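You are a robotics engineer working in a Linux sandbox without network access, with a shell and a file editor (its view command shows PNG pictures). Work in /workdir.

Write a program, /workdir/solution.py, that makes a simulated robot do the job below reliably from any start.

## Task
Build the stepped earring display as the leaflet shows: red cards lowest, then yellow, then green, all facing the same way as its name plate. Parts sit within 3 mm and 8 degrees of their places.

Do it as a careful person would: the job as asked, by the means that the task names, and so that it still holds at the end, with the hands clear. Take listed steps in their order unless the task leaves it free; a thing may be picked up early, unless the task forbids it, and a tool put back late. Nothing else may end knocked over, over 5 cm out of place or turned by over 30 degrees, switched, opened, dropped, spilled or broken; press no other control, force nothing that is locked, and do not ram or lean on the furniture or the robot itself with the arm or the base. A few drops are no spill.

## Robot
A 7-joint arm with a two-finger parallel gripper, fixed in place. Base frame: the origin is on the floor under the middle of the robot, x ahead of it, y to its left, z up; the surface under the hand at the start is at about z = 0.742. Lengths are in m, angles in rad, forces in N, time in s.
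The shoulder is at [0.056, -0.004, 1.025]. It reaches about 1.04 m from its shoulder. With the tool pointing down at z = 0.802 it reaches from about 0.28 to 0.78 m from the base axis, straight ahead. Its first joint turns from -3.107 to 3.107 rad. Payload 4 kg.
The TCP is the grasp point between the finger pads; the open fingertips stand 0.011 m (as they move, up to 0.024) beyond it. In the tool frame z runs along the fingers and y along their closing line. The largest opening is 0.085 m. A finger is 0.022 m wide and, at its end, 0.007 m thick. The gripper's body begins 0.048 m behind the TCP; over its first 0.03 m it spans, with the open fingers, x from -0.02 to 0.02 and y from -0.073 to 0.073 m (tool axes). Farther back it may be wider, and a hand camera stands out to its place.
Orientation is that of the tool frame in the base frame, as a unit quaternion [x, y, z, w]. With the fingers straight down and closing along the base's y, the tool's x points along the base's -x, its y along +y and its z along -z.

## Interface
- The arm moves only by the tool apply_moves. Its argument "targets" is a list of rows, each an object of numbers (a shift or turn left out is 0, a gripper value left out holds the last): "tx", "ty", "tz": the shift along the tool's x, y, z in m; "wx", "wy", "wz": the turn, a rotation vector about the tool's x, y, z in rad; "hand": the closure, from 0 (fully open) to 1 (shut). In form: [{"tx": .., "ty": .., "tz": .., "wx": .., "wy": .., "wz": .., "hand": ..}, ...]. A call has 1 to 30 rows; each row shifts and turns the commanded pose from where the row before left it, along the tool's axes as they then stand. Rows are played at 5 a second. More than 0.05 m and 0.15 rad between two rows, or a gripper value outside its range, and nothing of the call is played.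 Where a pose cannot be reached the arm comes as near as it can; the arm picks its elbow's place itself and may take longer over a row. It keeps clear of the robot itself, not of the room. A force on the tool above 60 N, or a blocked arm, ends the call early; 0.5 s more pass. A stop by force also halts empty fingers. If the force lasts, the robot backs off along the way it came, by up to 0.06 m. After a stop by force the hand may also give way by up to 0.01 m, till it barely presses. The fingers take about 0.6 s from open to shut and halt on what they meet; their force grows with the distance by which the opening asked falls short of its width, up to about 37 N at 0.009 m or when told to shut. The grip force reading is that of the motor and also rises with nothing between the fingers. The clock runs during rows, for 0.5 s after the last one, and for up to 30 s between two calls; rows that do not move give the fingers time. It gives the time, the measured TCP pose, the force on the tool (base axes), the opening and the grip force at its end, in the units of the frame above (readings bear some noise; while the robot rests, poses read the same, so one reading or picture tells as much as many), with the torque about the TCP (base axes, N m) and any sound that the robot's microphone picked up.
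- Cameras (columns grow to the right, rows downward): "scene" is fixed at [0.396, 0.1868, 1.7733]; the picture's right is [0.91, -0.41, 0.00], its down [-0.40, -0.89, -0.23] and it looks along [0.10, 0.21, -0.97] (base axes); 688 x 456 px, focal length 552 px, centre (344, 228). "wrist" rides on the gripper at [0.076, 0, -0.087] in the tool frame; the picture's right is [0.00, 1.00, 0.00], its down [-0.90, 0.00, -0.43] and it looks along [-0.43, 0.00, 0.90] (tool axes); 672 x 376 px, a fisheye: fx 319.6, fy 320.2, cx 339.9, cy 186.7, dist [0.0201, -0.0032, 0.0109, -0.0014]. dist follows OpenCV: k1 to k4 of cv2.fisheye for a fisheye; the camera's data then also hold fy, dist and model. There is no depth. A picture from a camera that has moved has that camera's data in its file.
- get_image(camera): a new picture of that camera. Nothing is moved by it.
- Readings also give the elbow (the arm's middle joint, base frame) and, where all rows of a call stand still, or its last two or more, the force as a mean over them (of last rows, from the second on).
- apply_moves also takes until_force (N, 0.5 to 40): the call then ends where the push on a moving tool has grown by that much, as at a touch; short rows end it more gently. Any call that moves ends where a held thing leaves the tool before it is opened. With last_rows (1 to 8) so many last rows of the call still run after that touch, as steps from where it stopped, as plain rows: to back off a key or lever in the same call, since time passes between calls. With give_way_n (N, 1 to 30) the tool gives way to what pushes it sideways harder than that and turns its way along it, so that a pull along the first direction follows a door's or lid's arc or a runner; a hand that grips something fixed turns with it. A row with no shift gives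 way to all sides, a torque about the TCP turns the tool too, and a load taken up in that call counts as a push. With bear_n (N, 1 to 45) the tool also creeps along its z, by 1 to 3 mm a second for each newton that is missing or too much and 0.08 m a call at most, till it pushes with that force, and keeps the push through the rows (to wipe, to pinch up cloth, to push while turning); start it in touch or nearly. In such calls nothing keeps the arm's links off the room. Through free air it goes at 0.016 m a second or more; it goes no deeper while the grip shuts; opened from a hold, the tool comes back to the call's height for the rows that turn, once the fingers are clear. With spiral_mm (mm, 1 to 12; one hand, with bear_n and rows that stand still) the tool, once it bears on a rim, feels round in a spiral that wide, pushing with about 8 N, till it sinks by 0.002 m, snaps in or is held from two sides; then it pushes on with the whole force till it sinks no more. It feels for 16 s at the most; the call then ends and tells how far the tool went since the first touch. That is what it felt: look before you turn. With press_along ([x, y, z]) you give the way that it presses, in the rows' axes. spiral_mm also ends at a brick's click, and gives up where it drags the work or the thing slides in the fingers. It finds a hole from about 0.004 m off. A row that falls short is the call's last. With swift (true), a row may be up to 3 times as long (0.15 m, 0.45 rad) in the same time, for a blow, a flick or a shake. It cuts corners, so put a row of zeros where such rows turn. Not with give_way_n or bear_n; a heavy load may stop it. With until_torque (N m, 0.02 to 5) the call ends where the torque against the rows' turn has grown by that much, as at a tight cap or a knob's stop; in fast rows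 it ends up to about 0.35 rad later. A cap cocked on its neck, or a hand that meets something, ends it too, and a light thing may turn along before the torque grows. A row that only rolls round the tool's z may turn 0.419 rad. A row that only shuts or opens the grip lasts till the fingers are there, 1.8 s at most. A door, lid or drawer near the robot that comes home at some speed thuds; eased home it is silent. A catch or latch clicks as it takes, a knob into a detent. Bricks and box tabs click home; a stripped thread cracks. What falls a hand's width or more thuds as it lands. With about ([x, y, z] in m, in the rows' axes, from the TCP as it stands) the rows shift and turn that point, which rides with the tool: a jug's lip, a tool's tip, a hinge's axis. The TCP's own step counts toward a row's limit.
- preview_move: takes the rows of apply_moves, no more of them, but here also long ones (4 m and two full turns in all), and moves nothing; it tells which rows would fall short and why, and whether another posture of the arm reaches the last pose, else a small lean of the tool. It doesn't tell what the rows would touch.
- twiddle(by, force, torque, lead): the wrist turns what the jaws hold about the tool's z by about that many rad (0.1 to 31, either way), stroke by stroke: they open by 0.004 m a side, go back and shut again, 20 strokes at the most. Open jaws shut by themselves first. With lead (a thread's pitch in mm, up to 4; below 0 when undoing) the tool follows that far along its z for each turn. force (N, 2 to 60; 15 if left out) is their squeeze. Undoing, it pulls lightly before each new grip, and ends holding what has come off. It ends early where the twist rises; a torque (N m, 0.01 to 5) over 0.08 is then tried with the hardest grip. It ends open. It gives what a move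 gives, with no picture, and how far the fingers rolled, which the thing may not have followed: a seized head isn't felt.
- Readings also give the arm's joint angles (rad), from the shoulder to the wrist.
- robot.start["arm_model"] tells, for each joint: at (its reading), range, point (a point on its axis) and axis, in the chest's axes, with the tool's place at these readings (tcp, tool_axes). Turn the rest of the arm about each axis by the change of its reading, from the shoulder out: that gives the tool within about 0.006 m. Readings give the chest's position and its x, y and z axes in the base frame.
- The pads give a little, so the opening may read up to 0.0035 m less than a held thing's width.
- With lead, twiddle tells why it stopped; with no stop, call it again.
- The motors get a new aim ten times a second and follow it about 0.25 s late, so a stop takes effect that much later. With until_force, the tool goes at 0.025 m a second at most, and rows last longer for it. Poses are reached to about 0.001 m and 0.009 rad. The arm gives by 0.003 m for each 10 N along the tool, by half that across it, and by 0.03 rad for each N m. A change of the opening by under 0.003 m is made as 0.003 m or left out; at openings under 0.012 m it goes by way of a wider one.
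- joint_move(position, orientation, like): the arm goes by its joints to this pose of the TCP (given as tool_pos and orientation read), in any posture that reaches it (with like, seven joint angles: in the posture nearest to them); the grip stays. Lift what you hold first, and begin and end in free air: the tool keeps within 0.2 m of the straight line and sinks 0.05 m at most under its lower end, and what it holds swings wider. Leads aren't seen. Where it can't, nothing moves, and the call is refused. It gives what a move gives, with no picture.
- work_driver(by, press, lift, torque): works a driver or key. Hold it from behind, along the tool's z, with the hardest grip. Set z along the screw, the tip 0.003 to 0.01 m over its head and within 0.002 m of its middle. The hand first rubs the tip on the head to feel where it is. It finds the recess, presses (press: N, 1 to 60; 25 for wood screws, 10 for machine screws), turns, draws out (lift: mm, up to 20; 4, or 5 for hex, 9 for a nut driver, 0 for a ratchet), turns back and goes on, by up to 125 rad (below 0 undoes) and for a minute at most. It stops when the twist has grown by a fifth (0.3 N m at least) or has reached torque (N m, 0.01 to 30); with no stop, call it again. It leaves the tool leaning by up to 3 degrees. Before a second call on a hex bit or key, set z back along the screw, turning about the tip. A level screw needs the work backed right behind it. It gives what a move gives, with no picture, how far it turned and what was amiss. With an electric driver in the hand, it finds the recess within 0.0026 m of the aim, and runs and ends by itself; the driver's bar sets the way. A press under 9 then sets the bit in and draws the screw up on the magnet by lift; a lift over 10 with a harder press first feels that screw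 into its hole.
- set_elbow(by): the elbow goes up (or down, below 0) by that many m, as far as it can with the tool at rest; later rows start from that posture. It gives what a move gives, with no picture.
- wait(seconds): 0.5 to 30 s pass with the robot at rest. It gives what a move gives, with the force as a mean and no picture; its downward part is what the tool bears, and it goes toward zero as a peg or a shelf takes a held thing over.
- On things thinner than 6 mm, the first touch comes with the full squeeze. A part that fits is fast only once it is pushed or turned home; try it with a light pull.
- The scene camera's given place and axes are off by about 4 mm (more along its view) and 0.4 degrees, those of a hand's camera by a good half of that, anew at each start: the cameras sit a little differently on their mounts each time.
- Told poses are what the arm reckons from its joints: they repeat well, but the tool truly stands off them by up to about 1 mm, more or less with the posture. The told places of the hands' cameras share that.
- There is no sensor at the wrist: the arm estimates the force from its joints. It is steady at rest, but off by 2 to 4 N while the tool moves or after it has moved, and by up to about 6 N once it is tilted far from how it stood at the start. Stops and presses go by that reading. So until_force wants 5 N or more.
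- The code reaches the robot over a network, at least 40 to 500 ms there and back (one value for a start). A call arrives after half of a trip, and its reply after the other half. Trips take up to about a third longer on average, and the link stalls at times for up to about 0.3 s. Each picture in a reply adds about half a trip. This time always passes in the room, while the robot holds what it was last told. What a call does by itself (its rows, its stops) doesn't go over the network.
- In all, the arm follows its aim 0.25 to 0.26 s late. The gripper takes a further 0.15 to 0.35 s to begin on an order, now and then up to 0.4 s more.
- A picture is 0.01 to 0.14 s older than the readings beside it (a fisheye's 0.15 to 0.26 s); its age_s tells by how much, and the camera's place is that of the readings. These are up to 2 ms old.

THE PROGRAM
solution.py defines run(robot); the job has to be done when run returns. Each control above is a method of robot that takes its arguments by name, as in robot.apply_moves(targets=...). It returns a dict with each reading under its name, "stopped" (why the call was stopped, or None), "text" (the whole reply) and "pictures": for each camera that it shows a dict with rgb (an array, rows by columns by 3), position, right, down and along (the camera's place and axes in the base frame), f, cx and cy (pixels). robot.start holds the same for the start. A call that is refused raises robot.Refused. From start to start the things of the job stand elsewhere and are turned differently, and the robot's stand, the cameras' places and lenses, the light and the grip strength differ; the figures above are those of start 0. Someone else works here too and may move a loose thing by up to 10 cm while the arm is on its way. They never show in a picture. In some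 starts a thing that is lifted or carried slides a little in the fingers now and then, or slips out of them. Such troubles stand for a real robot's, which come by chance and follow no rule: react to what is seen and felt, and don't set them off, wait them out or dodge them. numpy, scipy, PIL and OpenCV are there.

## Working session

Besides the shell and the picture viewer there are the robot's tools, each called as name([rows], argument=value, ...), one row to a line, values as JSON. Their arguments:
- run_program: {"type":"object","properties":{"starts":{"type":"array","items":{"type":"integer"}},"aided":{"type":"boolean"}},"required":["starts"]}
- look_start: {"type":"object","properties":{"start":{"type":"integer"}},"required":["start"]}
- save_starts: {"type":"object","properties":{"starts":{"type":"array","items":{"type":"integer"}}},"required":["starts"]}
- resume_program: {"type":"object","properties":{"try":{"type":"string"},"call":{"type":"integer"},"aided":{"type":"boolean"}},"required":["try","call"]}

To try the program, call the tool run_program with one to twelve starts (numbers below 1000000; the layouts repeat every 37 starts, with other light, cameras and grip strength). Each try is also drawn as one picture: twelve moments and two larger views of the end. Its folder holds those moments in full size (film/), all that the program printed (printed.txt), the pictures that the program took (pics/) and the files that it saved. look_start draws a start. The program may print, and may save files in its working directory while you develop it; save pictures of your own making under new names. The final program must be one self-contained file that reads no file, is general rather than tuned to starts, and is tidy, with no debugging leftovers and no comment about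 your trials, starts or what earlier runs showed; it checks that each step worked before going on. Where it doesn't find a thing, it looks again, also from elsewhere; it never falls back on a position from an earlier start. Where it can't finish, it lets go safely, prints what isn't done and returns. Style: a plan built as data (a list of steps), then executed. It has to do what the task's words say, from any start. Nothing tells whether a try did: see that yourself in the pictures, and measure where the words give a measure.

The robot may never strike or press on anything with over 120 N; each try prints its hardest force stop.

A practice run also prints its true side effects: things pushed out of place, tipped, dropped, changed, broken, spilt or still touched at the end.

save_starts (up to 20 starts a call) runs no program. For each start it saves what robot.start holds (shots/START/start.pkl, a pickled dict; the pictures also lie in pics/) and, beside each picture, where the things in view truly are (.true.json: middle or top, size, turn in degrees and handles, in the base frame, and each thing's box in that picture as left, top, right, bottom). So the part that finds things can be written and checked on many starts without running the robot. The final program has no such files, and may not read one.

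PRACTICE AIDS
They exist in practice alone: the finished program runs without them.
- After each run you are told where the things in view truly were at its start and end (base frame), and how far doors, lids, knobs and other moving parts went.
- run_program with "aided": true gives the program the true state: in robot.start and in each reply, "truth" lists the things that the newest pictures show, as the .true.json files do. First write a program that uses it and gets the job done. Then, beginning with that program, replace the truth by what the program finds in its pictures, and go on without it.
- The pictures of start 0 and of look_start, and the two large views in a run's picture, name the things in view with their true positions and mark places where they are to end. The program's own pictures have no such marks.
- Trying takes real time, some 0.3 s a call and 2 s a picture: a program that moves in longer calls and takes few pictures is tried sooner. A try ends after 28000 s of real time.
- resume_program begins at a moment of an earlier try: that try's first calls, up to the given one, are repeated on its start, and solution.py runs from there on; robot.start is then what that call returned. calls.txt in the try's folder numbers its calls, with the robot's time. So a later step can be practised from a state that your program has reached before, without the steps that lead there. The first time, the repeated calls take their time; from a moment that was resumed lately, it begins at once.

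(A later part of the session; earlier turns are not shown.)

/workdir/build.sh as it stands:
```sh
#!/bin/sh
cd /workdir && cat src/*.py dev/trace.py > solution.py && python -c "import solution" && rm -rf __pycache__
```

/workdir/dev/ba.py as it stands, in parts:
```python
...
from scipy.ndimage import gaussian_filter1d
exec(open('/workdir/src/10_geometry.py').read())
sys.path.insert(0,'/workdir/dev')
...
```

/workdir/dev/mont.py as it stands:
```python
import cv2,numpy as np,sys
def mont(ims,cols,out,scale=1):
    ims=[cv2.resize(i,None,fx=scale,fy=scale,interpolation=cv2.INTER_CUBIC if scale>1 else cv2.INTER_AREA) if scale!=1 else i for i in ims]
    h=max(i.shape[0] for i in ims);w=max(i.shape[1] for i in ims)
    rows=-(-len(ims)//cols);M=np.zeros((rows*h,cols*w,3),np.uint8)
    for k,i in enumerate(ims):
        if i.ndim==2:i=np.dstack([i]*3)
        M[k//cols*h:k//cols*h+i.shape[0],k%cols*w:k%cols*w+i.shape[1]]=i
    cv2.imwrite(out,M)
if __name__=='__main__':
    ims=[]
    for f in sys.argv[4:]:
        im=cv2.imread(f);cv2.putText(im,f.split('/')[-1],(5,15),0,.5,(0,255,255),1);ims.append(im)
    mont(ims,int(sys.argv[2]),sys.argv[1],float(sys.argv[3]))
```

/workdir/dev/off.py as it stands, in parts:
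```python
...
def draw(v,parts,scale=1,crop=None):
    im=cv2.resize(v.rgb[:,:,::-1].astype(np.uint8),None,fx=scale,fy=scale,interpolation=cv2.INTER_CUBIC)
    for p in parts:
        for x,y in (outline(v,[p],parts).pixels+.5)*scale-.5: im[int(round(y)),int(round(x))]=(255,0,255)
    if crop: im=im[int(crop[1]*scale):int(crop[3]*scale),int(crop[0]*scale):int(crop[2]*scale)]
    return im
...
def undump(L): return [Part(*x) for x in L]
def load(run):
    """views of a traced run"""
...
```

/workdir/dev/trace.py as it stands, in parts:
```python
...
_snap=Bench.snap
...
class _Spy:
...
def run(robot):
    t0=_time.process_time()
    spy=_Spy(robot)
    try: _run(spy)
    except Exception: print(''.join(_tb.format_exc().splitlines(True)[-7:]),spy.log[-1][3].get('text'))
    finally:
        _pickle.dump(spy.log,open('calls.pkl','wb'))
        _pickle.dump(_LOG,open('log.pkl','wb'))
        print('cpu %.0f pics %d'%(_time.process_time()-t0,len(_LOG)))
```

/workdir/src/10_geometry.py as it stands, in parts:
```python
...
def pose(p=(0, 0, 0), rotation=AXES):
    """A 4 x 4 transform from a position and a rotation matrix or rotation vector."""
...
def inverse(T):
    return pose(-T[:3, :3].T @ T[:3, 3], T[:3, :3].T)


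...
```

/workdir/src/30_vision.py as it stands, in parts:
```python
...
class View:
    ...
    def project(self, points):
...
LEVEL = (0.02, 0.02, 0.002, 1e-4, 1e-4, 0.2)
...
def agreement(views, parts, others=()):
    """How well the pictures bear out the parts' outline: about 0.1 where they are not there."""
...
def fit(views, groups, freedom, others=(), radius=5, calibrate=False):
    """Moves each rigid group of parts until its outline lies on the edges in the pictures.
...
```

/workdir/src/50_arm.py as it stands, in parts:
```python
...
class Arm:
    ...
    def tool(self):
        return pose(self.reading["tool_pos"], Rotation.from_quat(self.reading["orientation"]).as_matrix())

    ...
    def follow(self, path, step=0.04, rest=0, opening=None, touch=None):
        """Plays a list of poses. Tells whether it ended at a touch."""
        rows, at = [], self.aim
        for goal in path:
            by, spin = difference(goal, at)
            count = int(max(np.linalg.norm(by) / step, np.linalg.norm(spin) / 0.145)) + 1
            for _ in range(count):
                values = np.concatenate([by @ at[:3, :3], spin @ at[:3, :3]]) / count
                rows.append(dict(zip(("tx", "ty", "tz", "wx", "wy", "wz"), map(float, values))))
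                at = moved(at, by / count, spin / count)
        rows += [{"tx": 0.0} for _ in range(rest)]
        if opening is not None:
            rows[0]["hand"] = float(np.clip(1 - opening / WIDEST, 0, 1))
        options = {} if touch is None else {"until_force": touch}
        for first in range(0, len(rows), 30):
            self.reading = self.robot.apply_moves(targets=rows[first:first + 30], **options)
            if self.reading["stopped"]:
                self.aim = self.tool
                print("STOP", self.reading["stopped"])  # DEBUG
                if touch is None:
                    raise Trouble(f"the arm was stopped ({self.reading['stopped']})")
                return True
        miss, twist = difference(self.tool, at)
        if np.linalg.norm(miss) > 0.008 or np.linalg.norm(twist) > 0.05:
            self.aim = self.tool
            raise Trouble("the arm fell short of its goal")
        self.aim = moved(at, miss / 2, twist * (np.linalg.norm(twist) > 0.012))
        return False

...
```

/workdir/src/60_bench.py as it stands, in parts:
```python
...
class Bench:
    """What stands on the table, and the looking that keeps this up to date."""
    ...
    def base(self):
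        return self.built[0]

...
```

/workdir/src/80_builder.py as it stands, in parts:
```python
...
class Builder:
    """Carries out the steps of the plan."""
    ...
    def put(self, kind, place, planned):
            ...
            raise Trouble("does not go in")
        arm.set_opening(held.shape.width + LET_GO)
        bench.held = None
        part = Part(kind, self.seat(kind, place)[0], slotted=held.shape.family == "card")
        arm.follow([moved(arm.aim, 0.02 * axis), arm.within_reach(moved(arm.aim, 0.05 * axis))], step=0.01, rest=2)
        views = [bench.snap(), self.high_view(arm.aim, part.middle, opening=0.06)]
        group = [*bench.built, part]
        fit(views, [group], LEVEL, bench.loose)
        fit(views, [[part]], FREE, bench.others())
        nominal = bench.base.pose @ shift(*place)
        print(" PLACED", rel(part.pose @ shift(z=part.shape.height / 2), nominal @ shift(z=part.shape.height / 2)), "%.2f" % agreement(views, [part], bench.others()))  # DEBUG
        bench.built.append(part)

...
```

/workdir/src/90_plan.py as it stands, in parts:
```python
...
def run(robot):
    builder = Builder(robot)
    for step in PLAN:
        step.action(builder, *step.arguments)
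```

run_program(starts=[9], aided=true)

```text
start 9: the program ran to its end; ended at 88 s after 37 calls; force stops 0; side effects: dis tall1 is still touched; picture: runs/010_start9/film.png
truly, at the start (base frame, m): display base middle [0.536, 0.357, 0.762], turned -60.0 degrees; short post middle [0.698, 0.007, 0.769], turned -165.0 degrees; short post middle [0.658, 0.119, 0.769], turned 127.0 degrees; tall post middle [0.63, 0.083, 0.784], turned -144.0 degrees; tall post middle [0.66, 0.178, 0.784], turned 47.0 degrees; card rail middle [0.3, 0.239, 0.755], turned -51.0 degrees; card rail middle [0.393, 0.209, 0.755], turned 124.0 degrees; card rail middle [0.465, 0.219, 0.755], turned -48.0 degrees; red earring card middle [0.302, 0.488, 0.782], turned -52.0 degrees; red earring card middle [0.254, 0.354, 0.782], turned -52.0 degrees; red earring card middle [0.396, 0.466, 0.782], turned -52.0 degrees; yellow earring card middle [0.207, 0.414, 0.782], turned -52.0 degrees; yellow earring card middle [0.349, 0.429, 0.782], turned -52.0 degrees; yellow earring card middle [0.396, 0.563, 0.782], turned -52.0 degrees; green earring card middle [0.254, 0.451, 0.782], turned -52.0 degrees; green earring card middle [0.349, 0.525, 0.782], turned -52.0 degrees
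truly, at the end (base frame, m): display base middle [0.536, 0.357, 0.762], turned -60.0 degrees; short post middle [0.698, 0.007, 0.769], turned -165.0 degrees; short post middle [0.658, 0.119, 0.769], turned 127.0 degrees; tall post middle [0.63, 0.083, 0.784], turned -144.0 degrees; tall post middle [0.536, 0.363, 0.8], turned 63.0 degrees; card rail middle [0.3, 0.239, 0.755], turned -51.0 degrees; card rail middle [0.393, 0.209, 0.755], turned 124.0 degrees; card rail middle [0.465, 0.219, 0.755], turned -48.0 degrees; red earring card middle [0.302, 0.488, 0.782], turned -52.0 degrees; red earring card middle [0.254, 0.354, 0.782], turned -52.0 degrees; red earring card middle [0.396, 0.466, 0.782], turned -52.0 degrees; yellow earring card middle [0.207, 0.414, 0.782], turned -52.0 degrees; yellow earring card middle [0.349, 0.429, 0.782], turned -52.0 degrees; yellow earring card middle [0.396, 0.563, 0.782], turned -52.0 degrees; green earring card middle [0.254, 0.451, 0.782], turned -52.0 degrees; green earring card middle [0.349, 0.525, 0.782], turned -52.0 degrees
plate [0.0, 2.218343734741211]
mount [ 2.3 -2.  -2.4 -6.7 -1.6  2.3] table 0.7464110371358126 16
tall post (-0.105, 0.055, 0.016) 38.9
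 take cost 0.0 pitch -0 [-0.3  0.6 -0.4  0.   0.   1.4] 0.77
  shut 21.6 [-0.1, -0.9, 0.8] [0.15, -0.13, 0.41]
  held 13 [-0.2  0.  -0.3  2.9  3.7  0.1] 0.61
  held 14 [ 0.   0.1 -0.1 -0.7  1.6  0. ] 0.58
  display [ 0.3 -0.1 -0.4  0.  -0.  -1.6] 0.77
  display [ 0.2 -0.2  0.6  0.   0.   0. ] 0.66
  held 15 [-0.  -0.1 -0.1 -0.7  1.2  0. ] 0.62
  display [-0.  0. -0.  0.  0.  0.] 0.00
  off [-0.   0.  11.  -1.8 -2.1 -1.3]
    ~~~~~~^^^^^^^^^^^^^^^^^^^^^^^^^^^^^^^^^^^^^^^^^^^^^^^^^^^^^^^^^
  File "solution.py", line 798, in go
    return self.follow([goal], **how)
           ~~~~~~~~~~~^^^^^^^^^^^^^^^
  File "solution.py", line 793, in follow
    raise Trouble("the arm fell short of its goal")
<run_path>.Trouble: the arm fell short of its goal
 t: 88.0
tool_pos: [0.5355, 0.3625, 0.8168]
orientation: [0.991, 0.133, 0.001, -0.006]
ft_force: [0.0, 6.7, 8.0]
mean force: [0.01, 6.53, 7.85]
moment: [0.2, 0.12, 0.02]
opening: 0.0216
grasp_force: 40.7
joint angles: [0.836, 0.909, 0.389, 1.237, -0.361, 1.056, -0.14]
elbow: [0.2882, 0.243, 1.2809]
joints allow a turn about the tool's z of: [3.316, -4.014]
chest position: [-0.0002, -0.0, 1.0249]
chest axes: [[1.0, 0.0, 0.0002], [0.0, 1.0, 0.0], [-0.0002, 0.0, 1.0]]
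cpu 19 pics 16
```

```bash
cd /workdir && cut -c1-150 runs/010_start9/moves.txt | tail -6;  python dev/mont.py pics/m1.png 2 1 $(ls runs/010_start9/pics/*wrist.png | tail -4)
```

```text
29 apply_moves 12 t 70.3 [659.7 177.  800.1] q [ 0.48  1.    0.45  1.1  -0.42  1.12 -0.04] F [-0.6, -1.3, 0.5] op 0.044 
30 apply_moves 3 t 72.0 [659.7 177.  800.5] q [ 0.48  1.    0.45  1.1  -0.42  1.13 -0.04] F [-0.1, -0.9, 0.8] op 0.0216 
31 apply_moves 6 t 73.8 [659.6 177.4 820.6] q [ 0.48  0.98  0.46  1.08 -0.41  1.16 -0.05] F [-0.1, 0.4, -1.3] op 0.0216 
33 apply_moves 21 t 78.7 [479.5 461.4 966.3] q [ 1.    0.85  0.45  0.85 -0.33  1.5  -0.4 ] F [-0.3, 0.2, -2.7] op 0.0216 
35 apply_moves 12 t 81.8 [532.1 475.1 843.1] q [ 0.92  1.07  0.4   0.77 -0.35  1.35 -0.37] F [-0.3, 0.4, -2.0] op 0.0216 
37 apply_moves 27 t 88.0 [535.5 362.5 816.8] q [ 0.84  0.91  0.39  1.24 -0.36  1.06 -0.14] F [0.0, 6.7, 8.0] op 0.0216 
```

View /workdir/pics/m1.png

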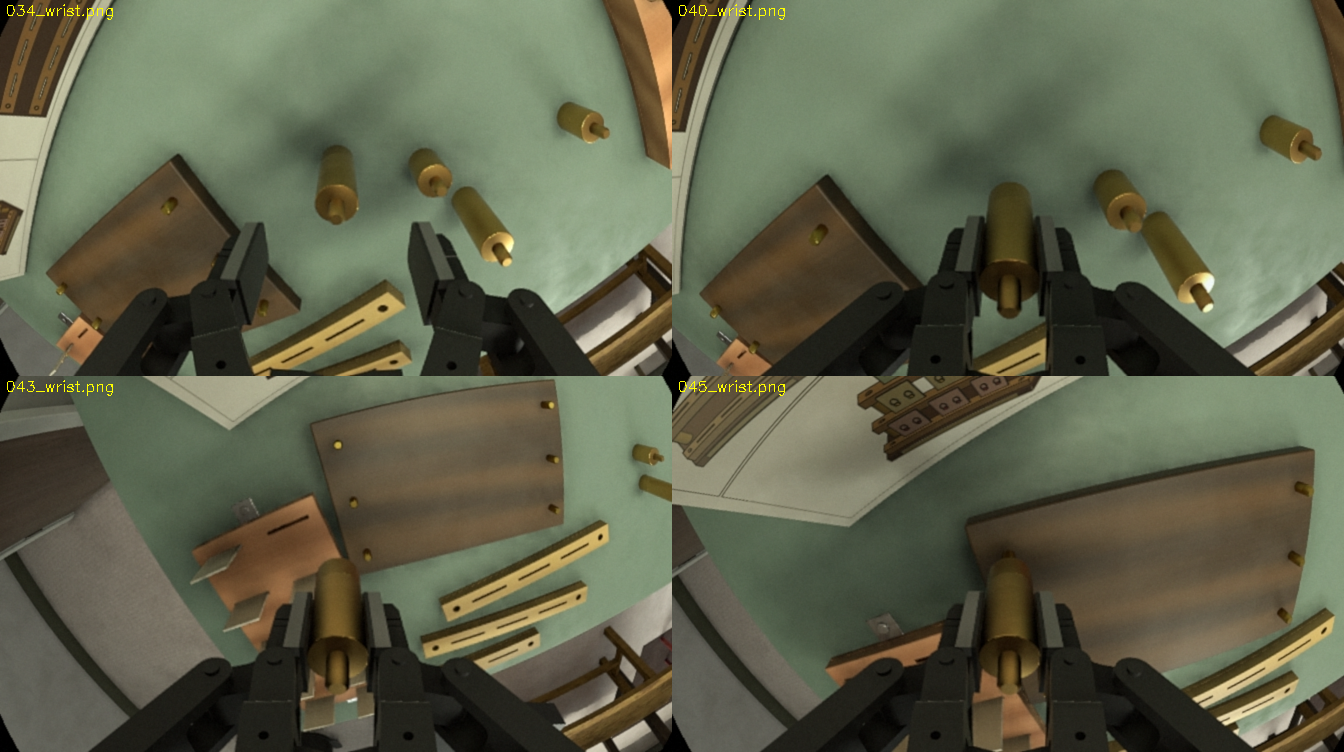

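```bash
cd /workdir && cat >> dev/off.py <<'EOF'
class Replay:
    """plays back the replies of a traced run"""
    class Refused(Exception): pass
    def __init__(s,run):
        d=glob.glob(f'/workdir/runs/{run}')[-1]
        s.calls=[c for c in pickle.load(open(d+'/calls.pkl','rb')) if c[1]!='get_image']
        s.files=sorted(glob.glob(d+'/pics/*.json'),key=lambda f:int(os.path.basename(f).split('_')[0]))[2:]
        s.start=pickle.load(open(d+'/start.pkl','rb')) if os.path.exists(d+'/start.pkl') else pickle.load(open(f"/workdir/shots/{d.split('start')[-1]}/start.pkl",'rb'))
    def get_image(s,camera):
        f=s.files.pop(0);j=json.load(open(f));j['rgb']=cv2.imread(f[:-4]+'png')[:,:,::-1]
        return {'pictures':{camera:j}}
    def __getattr__(s,name): return lambda **k: s.calls.pop(0)[3]
_count=itertools.count();_snap=Bench.snap
def _snap2(self):
    v=_snap(self);v.index=next(_count);return v
Bench.snap=_snap2
EOF
cat > dev/t2.py <<'EOF'
exec(open('/workdir/dev/off.py').read())
log,get=load('010*')
v=get(15);b=undump(log[15]['built']);l=undump(log[15]['loose'])
print(agreement([v],b,l),b[0].pose[:3,3]*1000)
fit([v],[b],LEVEL,l);print(agreement([v],b,l),b[0].pose[:3,3]*1000)
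try: run(Replay('010*'))
except Exception as e: print(e)
EOF
python dev/t2.py; cat runs/010_start9/printed.txt | head -20 | tail -9
```

```text
0.6908435797230618 [536.89 356.11 745.97]
0.6152193352769028 [536.51 355.59 746.49]
plate [0.0, 2.218343734741211]
mount [ 2.3 -2.  -2.4 -6.7 -1.6  2.3] table 0.7464110371358126 16
tall post (-0.105, 0.055, 0.016) 38.9
 take cost 0.0 pitch -0 [-0.3  0.6 -0.4  0.   0.   1.4] 0.77
  shut 21.6 [-0.1, -0.9, 0.8] [0.15, -0.13, 0.41]
  held 13 [-0.2  0.  -0.3  2.9  3.7  0.1] 0.61
  held 14 [ 0.   0.1 -0.1 -0.7  1.6  0. ] 0.58
  display [ 0.3 -0.1 -0.4  0.  -0.  -1.6] 0.77
  display [ 0.2 -0.2  0.6  0.   0.   0. ] 0.66
  held 15 [-0.  -0.1 -0.1 -0.7  1.2  0. ] 0.62
  display [-0.  0. -0.  0.  0.  0.] 0.00
  off [-0.   0.  11.  -1.8 -2.1 -1.3]
the arm fell short of its goal
  off [-0.   0.  11.  -1.8 -2.1 -1.3]
    ~~~~~~^^^^^^^^^^^^^^^^^^^^^^^^^^^^^^^^^^^^^^^^^^^^^^^^^^^^^^^^^
  File "solution.py", line 798, in go
    return self.follow([goal], **how)
           ~~~~~~~~~~~^^^^^^^^^^^^^^^
  File "solution.py", line 793, in follow
    raise Trouble("the arm fell short of its goal")
<run_path>.Trouble: the arm fell short of its goal
 t: 88.0
```

```bash
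cd /workdir && cat > dev/t2.py <<'EOF'
exec(open('/workdir/dev/off.py').read())
f=Builder.follow_display;ims=[]
def g(self,views):
    print([v.eye for v in views],self.bench.base.pose[:3,3],np.linalg.det(self.bench.base.pose),np.linalg.det(views[-1].pose))
    f(self,views);ims.append(draw(views[-1],self.bench.built,2))
Builder.follow_display=g
try: run(Replay('010*'))
except Exception as e: print(e)
mont(ims[1:2],1,'pics/m1.png')
EOF
python dev/t2.py | tail -9
```

```text
[array([0.55, 0.48, 1.06])] [0.54 0.36 0.75] 0.9999999421426449 1.0000000000000002
  display [ 0.3 -0.1 -0.4  0.  -0.  -1.6] 0.77
[array([0.55, 0.48, 1.06]), array([0.61, 0.49, 0.93])] [0.54 0.36 0.75] 0.9999578228764574 1.0
  display [ 0.2 -0.2  0.6  0.   0.   0. ] 0.66
  held 15 [-0.  -0.1 -0.1 -0.7  1.2  0. ] 0.62
[array([0.61, 0.49, 0.93])] [0.54 0.36 0.75] 0.9697201332932603 0.9999999999999999
  display [-0.  0. -0.  0.  0.  0.] 0.00
  off [-0.   0.  11.  -1.8 -2.1 -1.3]
the arm fell short of its goal
```

View /workdir/pics/m1.png

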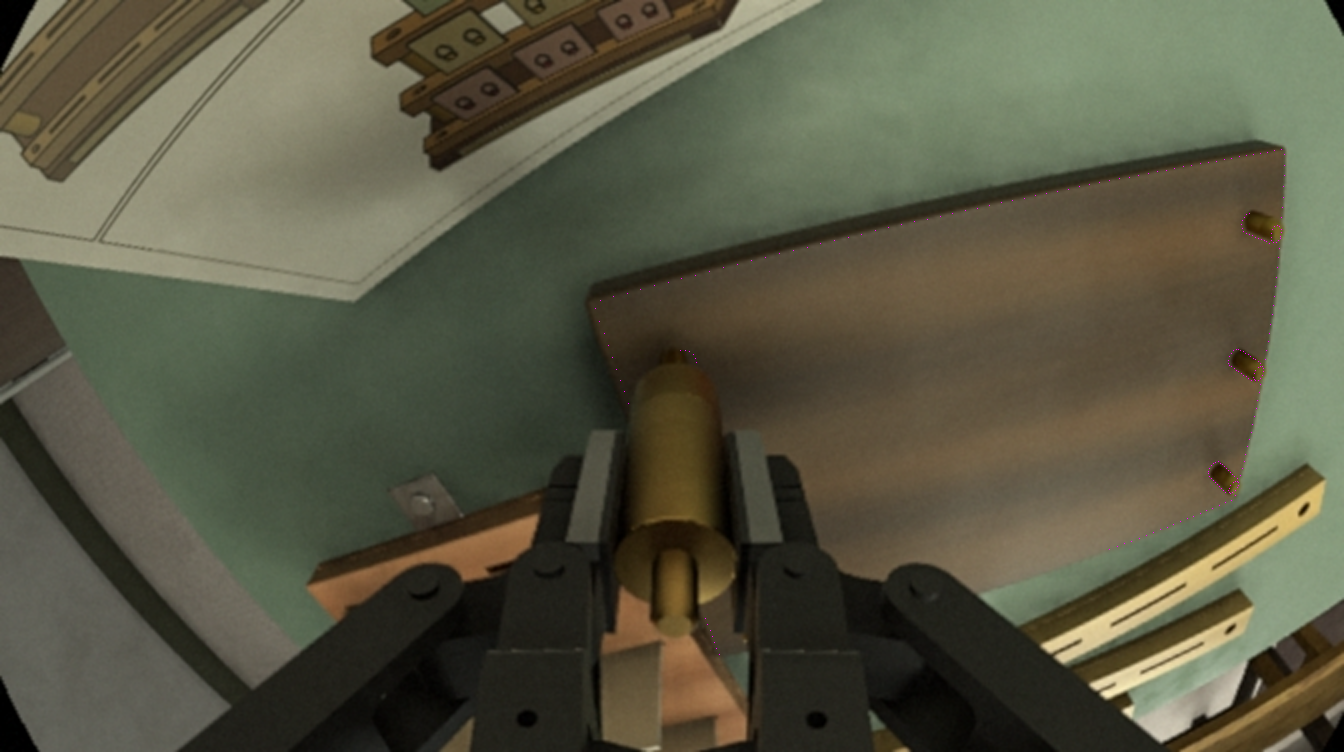

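```bash
cd /workdir && python - <<'EOF'
s=open('src/10_geometry.py').read()
s=s.replace("    return pose(-T[:3, :3].T @ T[:3, 3], T[:3, :3].T)","    return np.linalg.inv(T)")
open('src/10_geometry.py','w').write(s)
s=open('dev/trace.py').read()
s=s.replace("    spy=_Spy(robot)\n","    spy=_Spy(robot);_pickle.dump(robot.start,open('start.pkl','wb'));_out=_sys.stdout;_sys.stdout=open('out.txt','w',buffering=1)\n")
s=s.replace("        print('cpu","        _sys.stdout=_out\n        print('cpu")
open('dev/trace.py','w').write(s)
EOF
./build.sh
```

```text
(no output)
```

run_program(starts=[9], aided=true)

```text
start 9: the program ran to its end; ended at 188 s after 99 calls; force stops 0; side effects: none; picture: runs/011_start9/film.png
truly, at the start (base frame, m): display base middle [0.536, 0.357, 0.762], turned -60.0 degrees; short post middle [0.698, 0.007, 0.769], turned -165.0 degrees; short post middle [0.658, 0.119, 0.769], turned 127.0 degrees; tall post middle [0.63, 0.083, 0.784], turned -144.0 degrees; tall post middle [0.66, 0.178, 0.784], turned 47.0 degrees; card rail middle [0.3, 0.239, 0.755], turned -51.0 degrees; card rail middle [0.393, 0.209, 0.755], turned 124.0 degrees; card rail middle [0.465, 0.219, 0.755], turned -48.0 degrees; red earring card middle [0.302, 0.488, 0.782], turned -52.0 degrees; red earring card middle [0.254, 0.354, 0.782], turned -52.0 degrees; red earring card middle [0.396, 0.466, 0.782], turned -52.0 degrees; yellow earring card middle [0.207, 0.414, 0.782], turned -52.0 degrees; yellow earring card middle [0.349, 0.429, 0.782], turned -52.0 degrees; yellow earring card middle [0.396, 0.563, 0.782], turned -52.0 degrees; green earring card middle [0.254, 0.451, 0.782], turned -52.0 degrees; green earring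 card middle [0.349, 0.525, 0.782], turned -52.0 degrees
truly, at the end (base frame, m): display base middle [0.536, 0.356, 0.762], turned -60.0 degrees; short post middle [0.731, 0.173, 0.759], turned 80.0 degrees; short post middle [0.483, 0.446, 0.785], turned 127.0 degrees; tall post middle [0.636, 0.294, 0.8], turned 142.0 degrees; tall post middle [0.531, 0.474, 0.8], turned 61.0 degrees; card rail middle [0.3, 0.239, 0.755], turned -51.0 degrees; card rail middle [0.393, 0.209, 0.755], turned 124.0 degrees; card rail middle [0.465, 0.219, 0.755], turned -48.0 degrees; red earring card middle [0.302, 0.488, 0.782], turned -52.0 degrees; red earring card middle [0.254, 0.354, 0.782], turned -52.0 degrees; red earring card middle [0.396, 0.466, 0.782], turned -52.0 degrees; yellow earring card middle [0.207, 0.414, 0.782], turned -52.0 degrees; yellow earring card middle [0.349, 0.429, 0.782], turned -52.0 degrees; yellow earring card middle [0.396, 0.563, 0.782], turned -52.0 degrees; green earring card middle [0.254, 0.451, 0.782], turned -52.0 degrees; green earring card middle [0.349, 0.525, 0.782], turned -52.0 degrees
cpu 25 pics 41
```

```bash
cd /workdir && cut -c1-170 runs/011_start9/out.txt | tr -s ' ' | head -150
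```

```text
plate [0.0, 2.2828378677368164]
mount [ 2.3 -1.8 -2.7 -6.7 -1.6 1.2] table 0.7468242152116438 16
tall post (-0.105, 0.055, 0.016) 39.1
 take cost 0.0 pitch -0 [-0.4 0.6 -0.9 0. 0. 1.4] 0.78
 shut 21.6 [-1.0, 0.6, -0.7] [-0.08, -0.13, 0.28]
 held 13 [-0.1 0.1 -0.6 10.2 4.8 0.5] 0.54
 held 14 [-0. -0.2 -0.2 -1.1 0.1 0. ] 0.59
 display [ 0.7 0.4 -0.7 0. -0. -1.1] 0.79
 display [ 0.3 -0.7 0.1 0. 0. -0.1] 0.75
 held 15 [ 0.8 0.3 1.2 -9. -2.9 0. ] 0.55
 display [ 0. -0.6 0.2 0. 0. 0.7] 0.74
 off [ 3. -0.5 25.7 -12.8 5.7 -5.7]
 off [ 0.6 -0.1 17.4 -12.8 5.7 -5.7] [-0.6, -0.2, -0.7]
STOP stopped in row 12: the force on the tool changed by as much as was asked; the commanded pose now lies on the row's line, as far along as the tool got
 down [ 0.8 0.2 2.6 -12.8 5.7 -5.7] [0.2, -0.2, 0.1] [0.15, -0.04, 0.2]
 PLACED [-0.1 0.3 1.3 -9.1 7.3 0.1] 0.66
tall post (0.105, 0.055, 0.016) 92.3
 take cost 0.0 pitch 0 [-0.4 0.5 -1.1 0. 0. 0.4] 0.75
 shut 22.0 [0.1, -1.2, -1.0] [0.22, -0.03, 0.18]
 held 22 [ 0.1 -0. -0.6 0.6 4.1 0. ] 0.62
 held 23 [ 0. -0.3 0.2 7.6 3.6 0.3] 0.46
 display [ 0. 0.5 -0.1 0. -0. -1.3] 0.81
 display [-0.7 -0.2 -0.3 0. -0. 0.4] 0.77
 held 24 [ 0.2 0. 0. -1.7 4.1 0.3] 0.50
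 display [-0.7 -0.2 -0.3 0. -0. 0.1] 0.74
 off [ 1.8 0.3 28.3 -3.6 -6.1 -5. ]
 off [-0.1 0.1 18.1 -3.6 -6.1 -5. ] [0.3, -0.5, -1.3]
STOP stopped in row 12: the force on the tool changed by as much as was asked; the commanded pose now lies on the row's line, as far along as the tool got
 down [-0.1 0.4 1.1 -2.6 -7.8 -5. ] [-0.9, -0.5, -0.7] [-0.01, -0.17, 0.09]
 PLACED [-2. 0.2 3. 6.3 57.1 0. ] 0.68
short post (-0.105, 0.0, 0.016) 128.2
 take cost 2.1 pitch -7 [-0.5 0.3 -1.3 -0. 0. 0.3] 0.75
 shut 21.6 [-1.3, 0.1, -0.3] [-0.23, -0.34, 0.19]
 held 31 [-0.9 0.1 -0.5 -5.6 2.8 0.5] 0.60
 held 32 [-0. 0.3 -0.2 -2. 2.1 0.1] 0.59
 display [ 1.2 -0. -0.5 0. -0. -0.2] 0.72
 display [ 0.1 -0.1 0.6 0.1 -0. 0.2] 0.67
 held 33 [ 0.2 -0. 0.2 -0.4 1.7 -0.1] 0.51
 display [-0.1 -0. 0.3 0. 0. 0.4] 0.62
 off [-0.4 0.2 27.4 2.9 -2.5 3.2]
 off [-0.1 0.7 17.9 2.9 -2.5 3.2] [-0.5, -0.3, -0.6]
STOP stopped in row 12: the force on the tool changed by as much as was asked; the commanded pose now lies on the row's line, as far along as the tool got
 down [-1.1 0.3 0.4 2.9 -2.5 3.2] [-1.2, -0.1, 1.2] [0.01, -0.32, 0.17]
 PLACED [-0. 0.3 2.2 -3.1 12.7 0. ] 0.62
short post (0.105, 0.0, 0.016) 164.8
 take cost 0.5 pitch -0 [-0.1 -0.1 -1. -0. -0. 0.1] 0.82
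 shut 22.0 [-0.7, 0.2, -0.9] [0.02, -0.28, 0.26]
 held 40 [-0.2 0.2 -0.5 -1.2 1.1 -0. ] 0.56
STOP stopped in row 22: the held thing left the tool; the commanded pose is now the measured one
 ~~~~~~~~~~~^^^^^^^^^^^^^^^^^^^^^^^^^^^^^^^^^^^^^^^^^^^^^^^^^^^^^^^^^
 File "solution.py", line 1051, in travel
 self.arm.follow([self.arm.within_reach(T) for T in path], rest=2, **how)
 ~~~~~~~~~~~~~~~^^^^^^^^^^^^^^^^^^^^^^^^^^^^^^^^^^^^^^^^^^^^^^^^^^^^^^^^^
 File "solution.py", line 788, in follow
 raise Trouble(f"the arm was stopped ({self.reading['stopped']})")
<run_path>.Trouble: the arm was stopped (stopped in row 22: the held thing left the tool; the commanded pose is now the measured one)
 t: 188.0
tool_pos: [0.6009, 0.2068, 0.9414]
orientation: [0.98, 0.199, 0.001, -0.001]
ft_force: [-1.4, 0.1, -0.3]
moment: [-0.03, -0.28, 0.12]
opening: 0.0
grasp_force: 33.3
joint angles: [0.56, 0.735, 0.401, 1.155, -0.278, 1.302, 0.22]
elbow: [0.3041, 0.146, 1.335]
joints allow a turn about the tool's z of: [3.665, -3.491]
chest position: [-0.0001, -0.0, 1.0249]
chest axes: [[1.0, 0.0, 0.0], [0.0, 1.0, 0.0], [0.0, 0.0, 1.0]]
heard: thud
stopped in row 22: the held thing left the tool; the commanded pose is now the measured one
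```

```bash
cd /workdir && cat > dev/t2.py <<'EOF'
exec(open('/workdir/dev/off.py').read())
log,get=load('011*');ims=[]
for i in (13,14,15,23,24,31,33,34):
    v=get(i);v.held.pose=v.tool@log[i+1]['held'][1]
    ims.append(draw(v,[v.held],3,(285,170,395,335)))
for i,k in ((18,20),(27,29),(28,29),(36,38)):
    v=get(i);b=undump(log[k]['built']);c=v.project(b[-1].middle)
    ims.append(draw(v,b,3,(c[0]-55,max(0,c[1]-82),c[0]+55,max(0,c[1]-82)+165)))
mont(ims,4,'pics/m1.png')
EOF
python dev/t2.py
```

```text
(no output)
```

View /workdir/pics/m1.png

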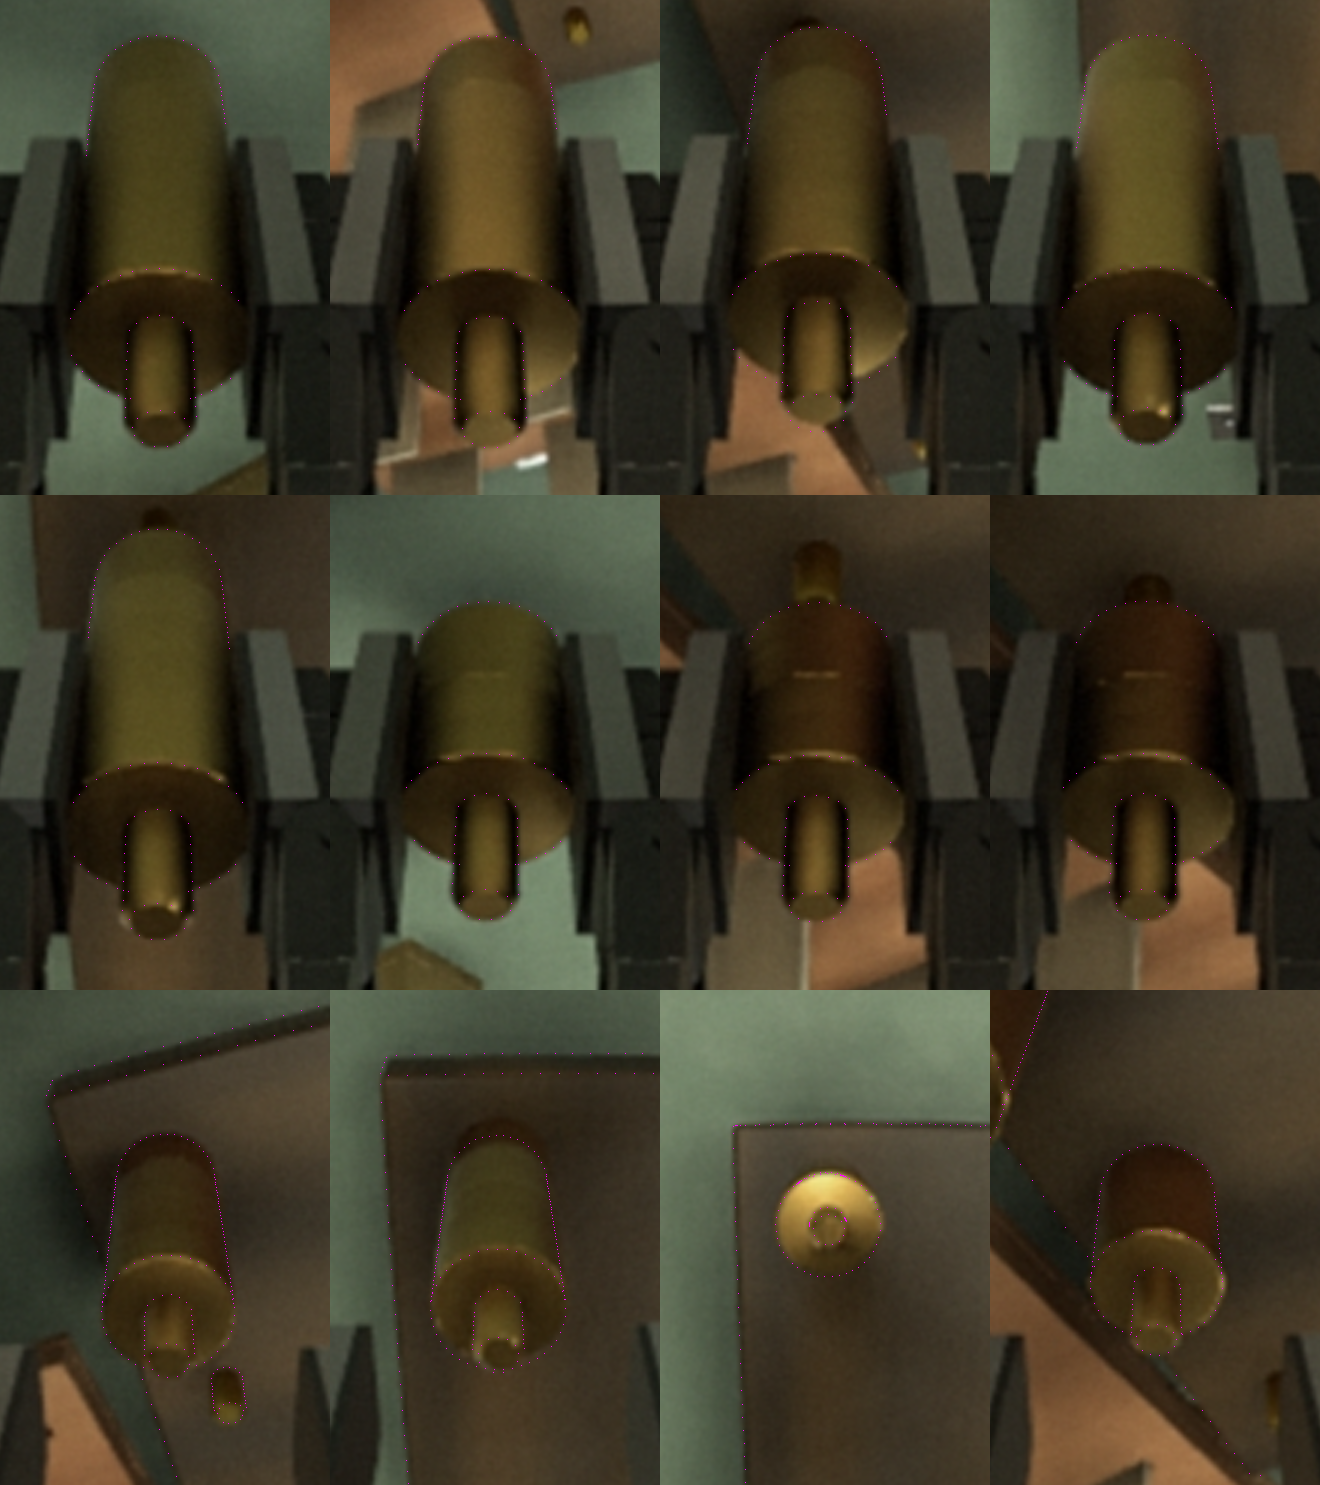

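```bash
cd /workdir && sed -i 's/^IN_HAND = .*/IN_HAND = (0.0001, 0.001, 0.0005, 0.002, 0.0005, 0.01)/' src/30_vision.py && sed -i 's/fit(views, \[\[part\]\], FREE, bench.others())/fit(views, [[part]], FREE if part.slotted else SLIDING, bench.others(), radius=2)/' src/80_builder.py && sed -i 's/print("STOP", self.reading\["stopped"\])/print("STOP", self.reading["stopped"][8:50])/' src/50_arm.py && ./build.sh
```

```text
(no output)
```

run_program(starts=[14], aided=true)

```text
start 14: the program ran to its end; ended at 100 s after 38 calls; force stops 0; side effects: dis tall0 is still touched; picture: runs/012_start14/film.png
truly, at the start (base frame, m): display base middle [0.422, 0.438, 0.756], turned -37.0 degrees; short post middle [0.734, 0.341, 0.763], turned 98.0 degrees; short post middle [0.463, 0.132, 0.763], turned -165.0 degrees; tall post middle [0.559, 0.341, 0.778], turned -100.0 degrees; tall post middle [0.578, 0.242, 0.778], turned 100.0 degrees; card rail middle [0.261, 0.249, 0.749], turned -34.0 degrees; card rail middle [0.363, 0.262, 0.749], turned 151.0 degrees; card rail middle [0.335, 0.35, 0.749], turned -33.0 degrees; red earring card middle [0.126, 0.53, 0.776], turned -33.0 degrees; red earring card middle [0.125, 0.388, 0.776], turned -33.0 degrees; red earring card middle [0.222, 0.54, 0.776], turned -33.0 degrees; yellow earring card middle [0.061, 0.429, 0.776], turned -33.0 degrees; yellow earring card middle [0.19, 0.489, 0.776], turned -33.0 degrees; yellow earring card middle [0.191, 0.631, 0.776], turned -33.0 degrees; green earring card middle [0.094, 0.48, 0.776], turned -33.0 degrees; green earring card middle [0.158, 0.581, 0.776], turned -33.0 degrees
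truly, at the end (base frame, m): display base middle [0.422, 0.438, 0.756], turned -37.0 degrees; short post middle [0.734, 0.341, 0.763], turned 98.0 degrees; short post middle [0.463, 0.132, 0.763], turned -165.0 degrees; tall post middle [0.372, 0.546, 0.794], turned -93.0 degrees; tall post middle [0.578, 0.242, 0.778], turned 100.0 degrees; card rail middle [0.261, 0.249, 0.749], turned -34.0 degrees; card rail middle [0.363, 0.262, 0.749], turned 151.0 degrees; card rail middle [0.335, 0.35, 0.749], turned -33.0 degrees; red earring card middle [0.126, 0.53, 0.776], turned -33.0 degrees; red earring card middle [0.125, 0.388, 0.776], turned -33.0 degrees; red earring card middle [0.222, 0.54, 0.776], turned -33.0 degrees; yellow earring card middle [0.061, 0.429, 0.776], turned -33.0 degrees; yellow earring card middle [0.19, 0.489, 0.776], turned -33.0 degrees; yellow earring card middle [0.191, 0.631, 0.776], turned -33.0 degrees; green earring card middle [0.094, 0.48, 0.776], turned -33.0 degrees; green earring card middle [0.158, 0.581, 0.776], turned -33.0 degrees
cpu 17 pics 16
```

```bash
cd /workdir && cut -c1-170 runs/012_start14/out.txt | tr -s ' ' | grep -v display | head -120
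```

```text
plate [0.0, 2.1277871131896973]
mount [ 1.2 -2.4 -2.2 -0.1 -0.7 -0.6] table 0.7405079180570898 16
tall post (-0.105, 0.055, 0.016) 51.0
 take cost 0.0 pitch -0 [-0.7 -0.4 -0.1 0. 0. 1.7] 0.76
 shut 21.6 [1.0, -1.1, 0.8] [0.37, 0.1, 0.05]
 held 13 [ 0. 0.2 -0. -0.9 0.2 -0.1] 0.66
 held 14 [ 0. 0.3 -0.1 -0.7 0.1 -0.1] 0.51
 held 15 [-0. -0.1 -0.6 -0.4 0. -0. ] 0.28
 off [ 0.5 0.9 31.7 -2.1 -4.4 0.1]
 ~~~~~~^^^^^^^^^^^^^^^^^^^^^^^^^^^^^^^^^^^^^^^^^^^^^^^^^^^^^^^^^
 File "solution.py", line 798, in go
 return self.follow([goal], **how)
 ~~~~~~~~~~~^^^^^^^^^^^^^^^
 File "solution.py", line 793, in follow
 raise Trouble("the arm fell short of its goal")
<run_path>.Trouble: the arm fell short of its goal
 t: 99.9
tool_pos: [0.3722, 0.5461, 0.8416]
orientation: [0.998, 0.069, 0.003, -0.002]
ft_force: [-3.6, -5.2, 21.2]
mean force: [-3.64, -5.25, 21.27]
moment: [-0.18, -0.16, -0.12]
opening: 0.008
grasp_force: 33.0
joint angles: [0.974, 0.946, -0.178, 1.035, 0.159, 1.166, -1.004]
elbow: [0.256, 0.2789, 1.2722]
joints allow a turn about the tool's z of: [2.443, -4.538]
chest position: [-0.0002, -0.0003, 1.0247]
chest axes: [[1.0, 0.0, 0.0003], [0.0, 1.0, 0.0005], [-0.0003, -0.0005, 1.0]]
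```

```bash
cd /workdir && cut -c1-150 runs/012_start14/moves.txt | tail -5; cat > dev/crop.py <<'EOF'
exec(open('/workdir/dev/off.py').read())
# crop.py run cols scale indices... : centre crops with the held part drawn
log,get=load(sys.argv[1]);ims=[]
for i in map(int,sys.argv[4:]):
    v=get(i);ims.append(draw(v,[v.held] if v.held else [],float(sys.argv[3]),(270,110,410,340)))
    cv2.putText(ims[-1],str(i),(5,15),0,.5,(0,255,255),1)
mont(ims,int(sys.argv[2]),'pics/m1.png')
EOF
python dev/crop.py '012*' 3 2 13 14 15
```

```text
31 apply_moves 3 t 85.9 [558.5 341.6 795. ] q [ 0.53  0.95 -0.15  1.2   0.14  1.   -0.69] F [1.0, -1.1, 0.8] op 0.0216 
32 apply_moves 6 t 88.0 [558.8 341.  815.3] q [ 0.53  0.92 -0.15  1.18  0.14  1.05 -0.69] F [-0.5, -0.2, -4.9] op 0.0216 
34 apply_moves 20 t 93.5 [316.9 537.7 959.4] q [ 1.04  0.76 -0.18  1.01  0.12  1.37 -1.06] F [-0.6, -0.8, -3.0] op 0.0216 
36 apply_moves 12 t 97.3 [372.1 545.5 841.9] q [ 0.97  0.95 -0.18  1.03  0.16  1.17 -1.  ] F [-1.1, -1.3, 5.0] op 0.008 
38 apply_moves 5 t 99.9 [372.2 546.1 841.6] q [ 0.97  0.95 -0.18  1.03  0.16  1.17 -1.  ] F [-3.6, -5.2, 21.2] op 0.008 
```

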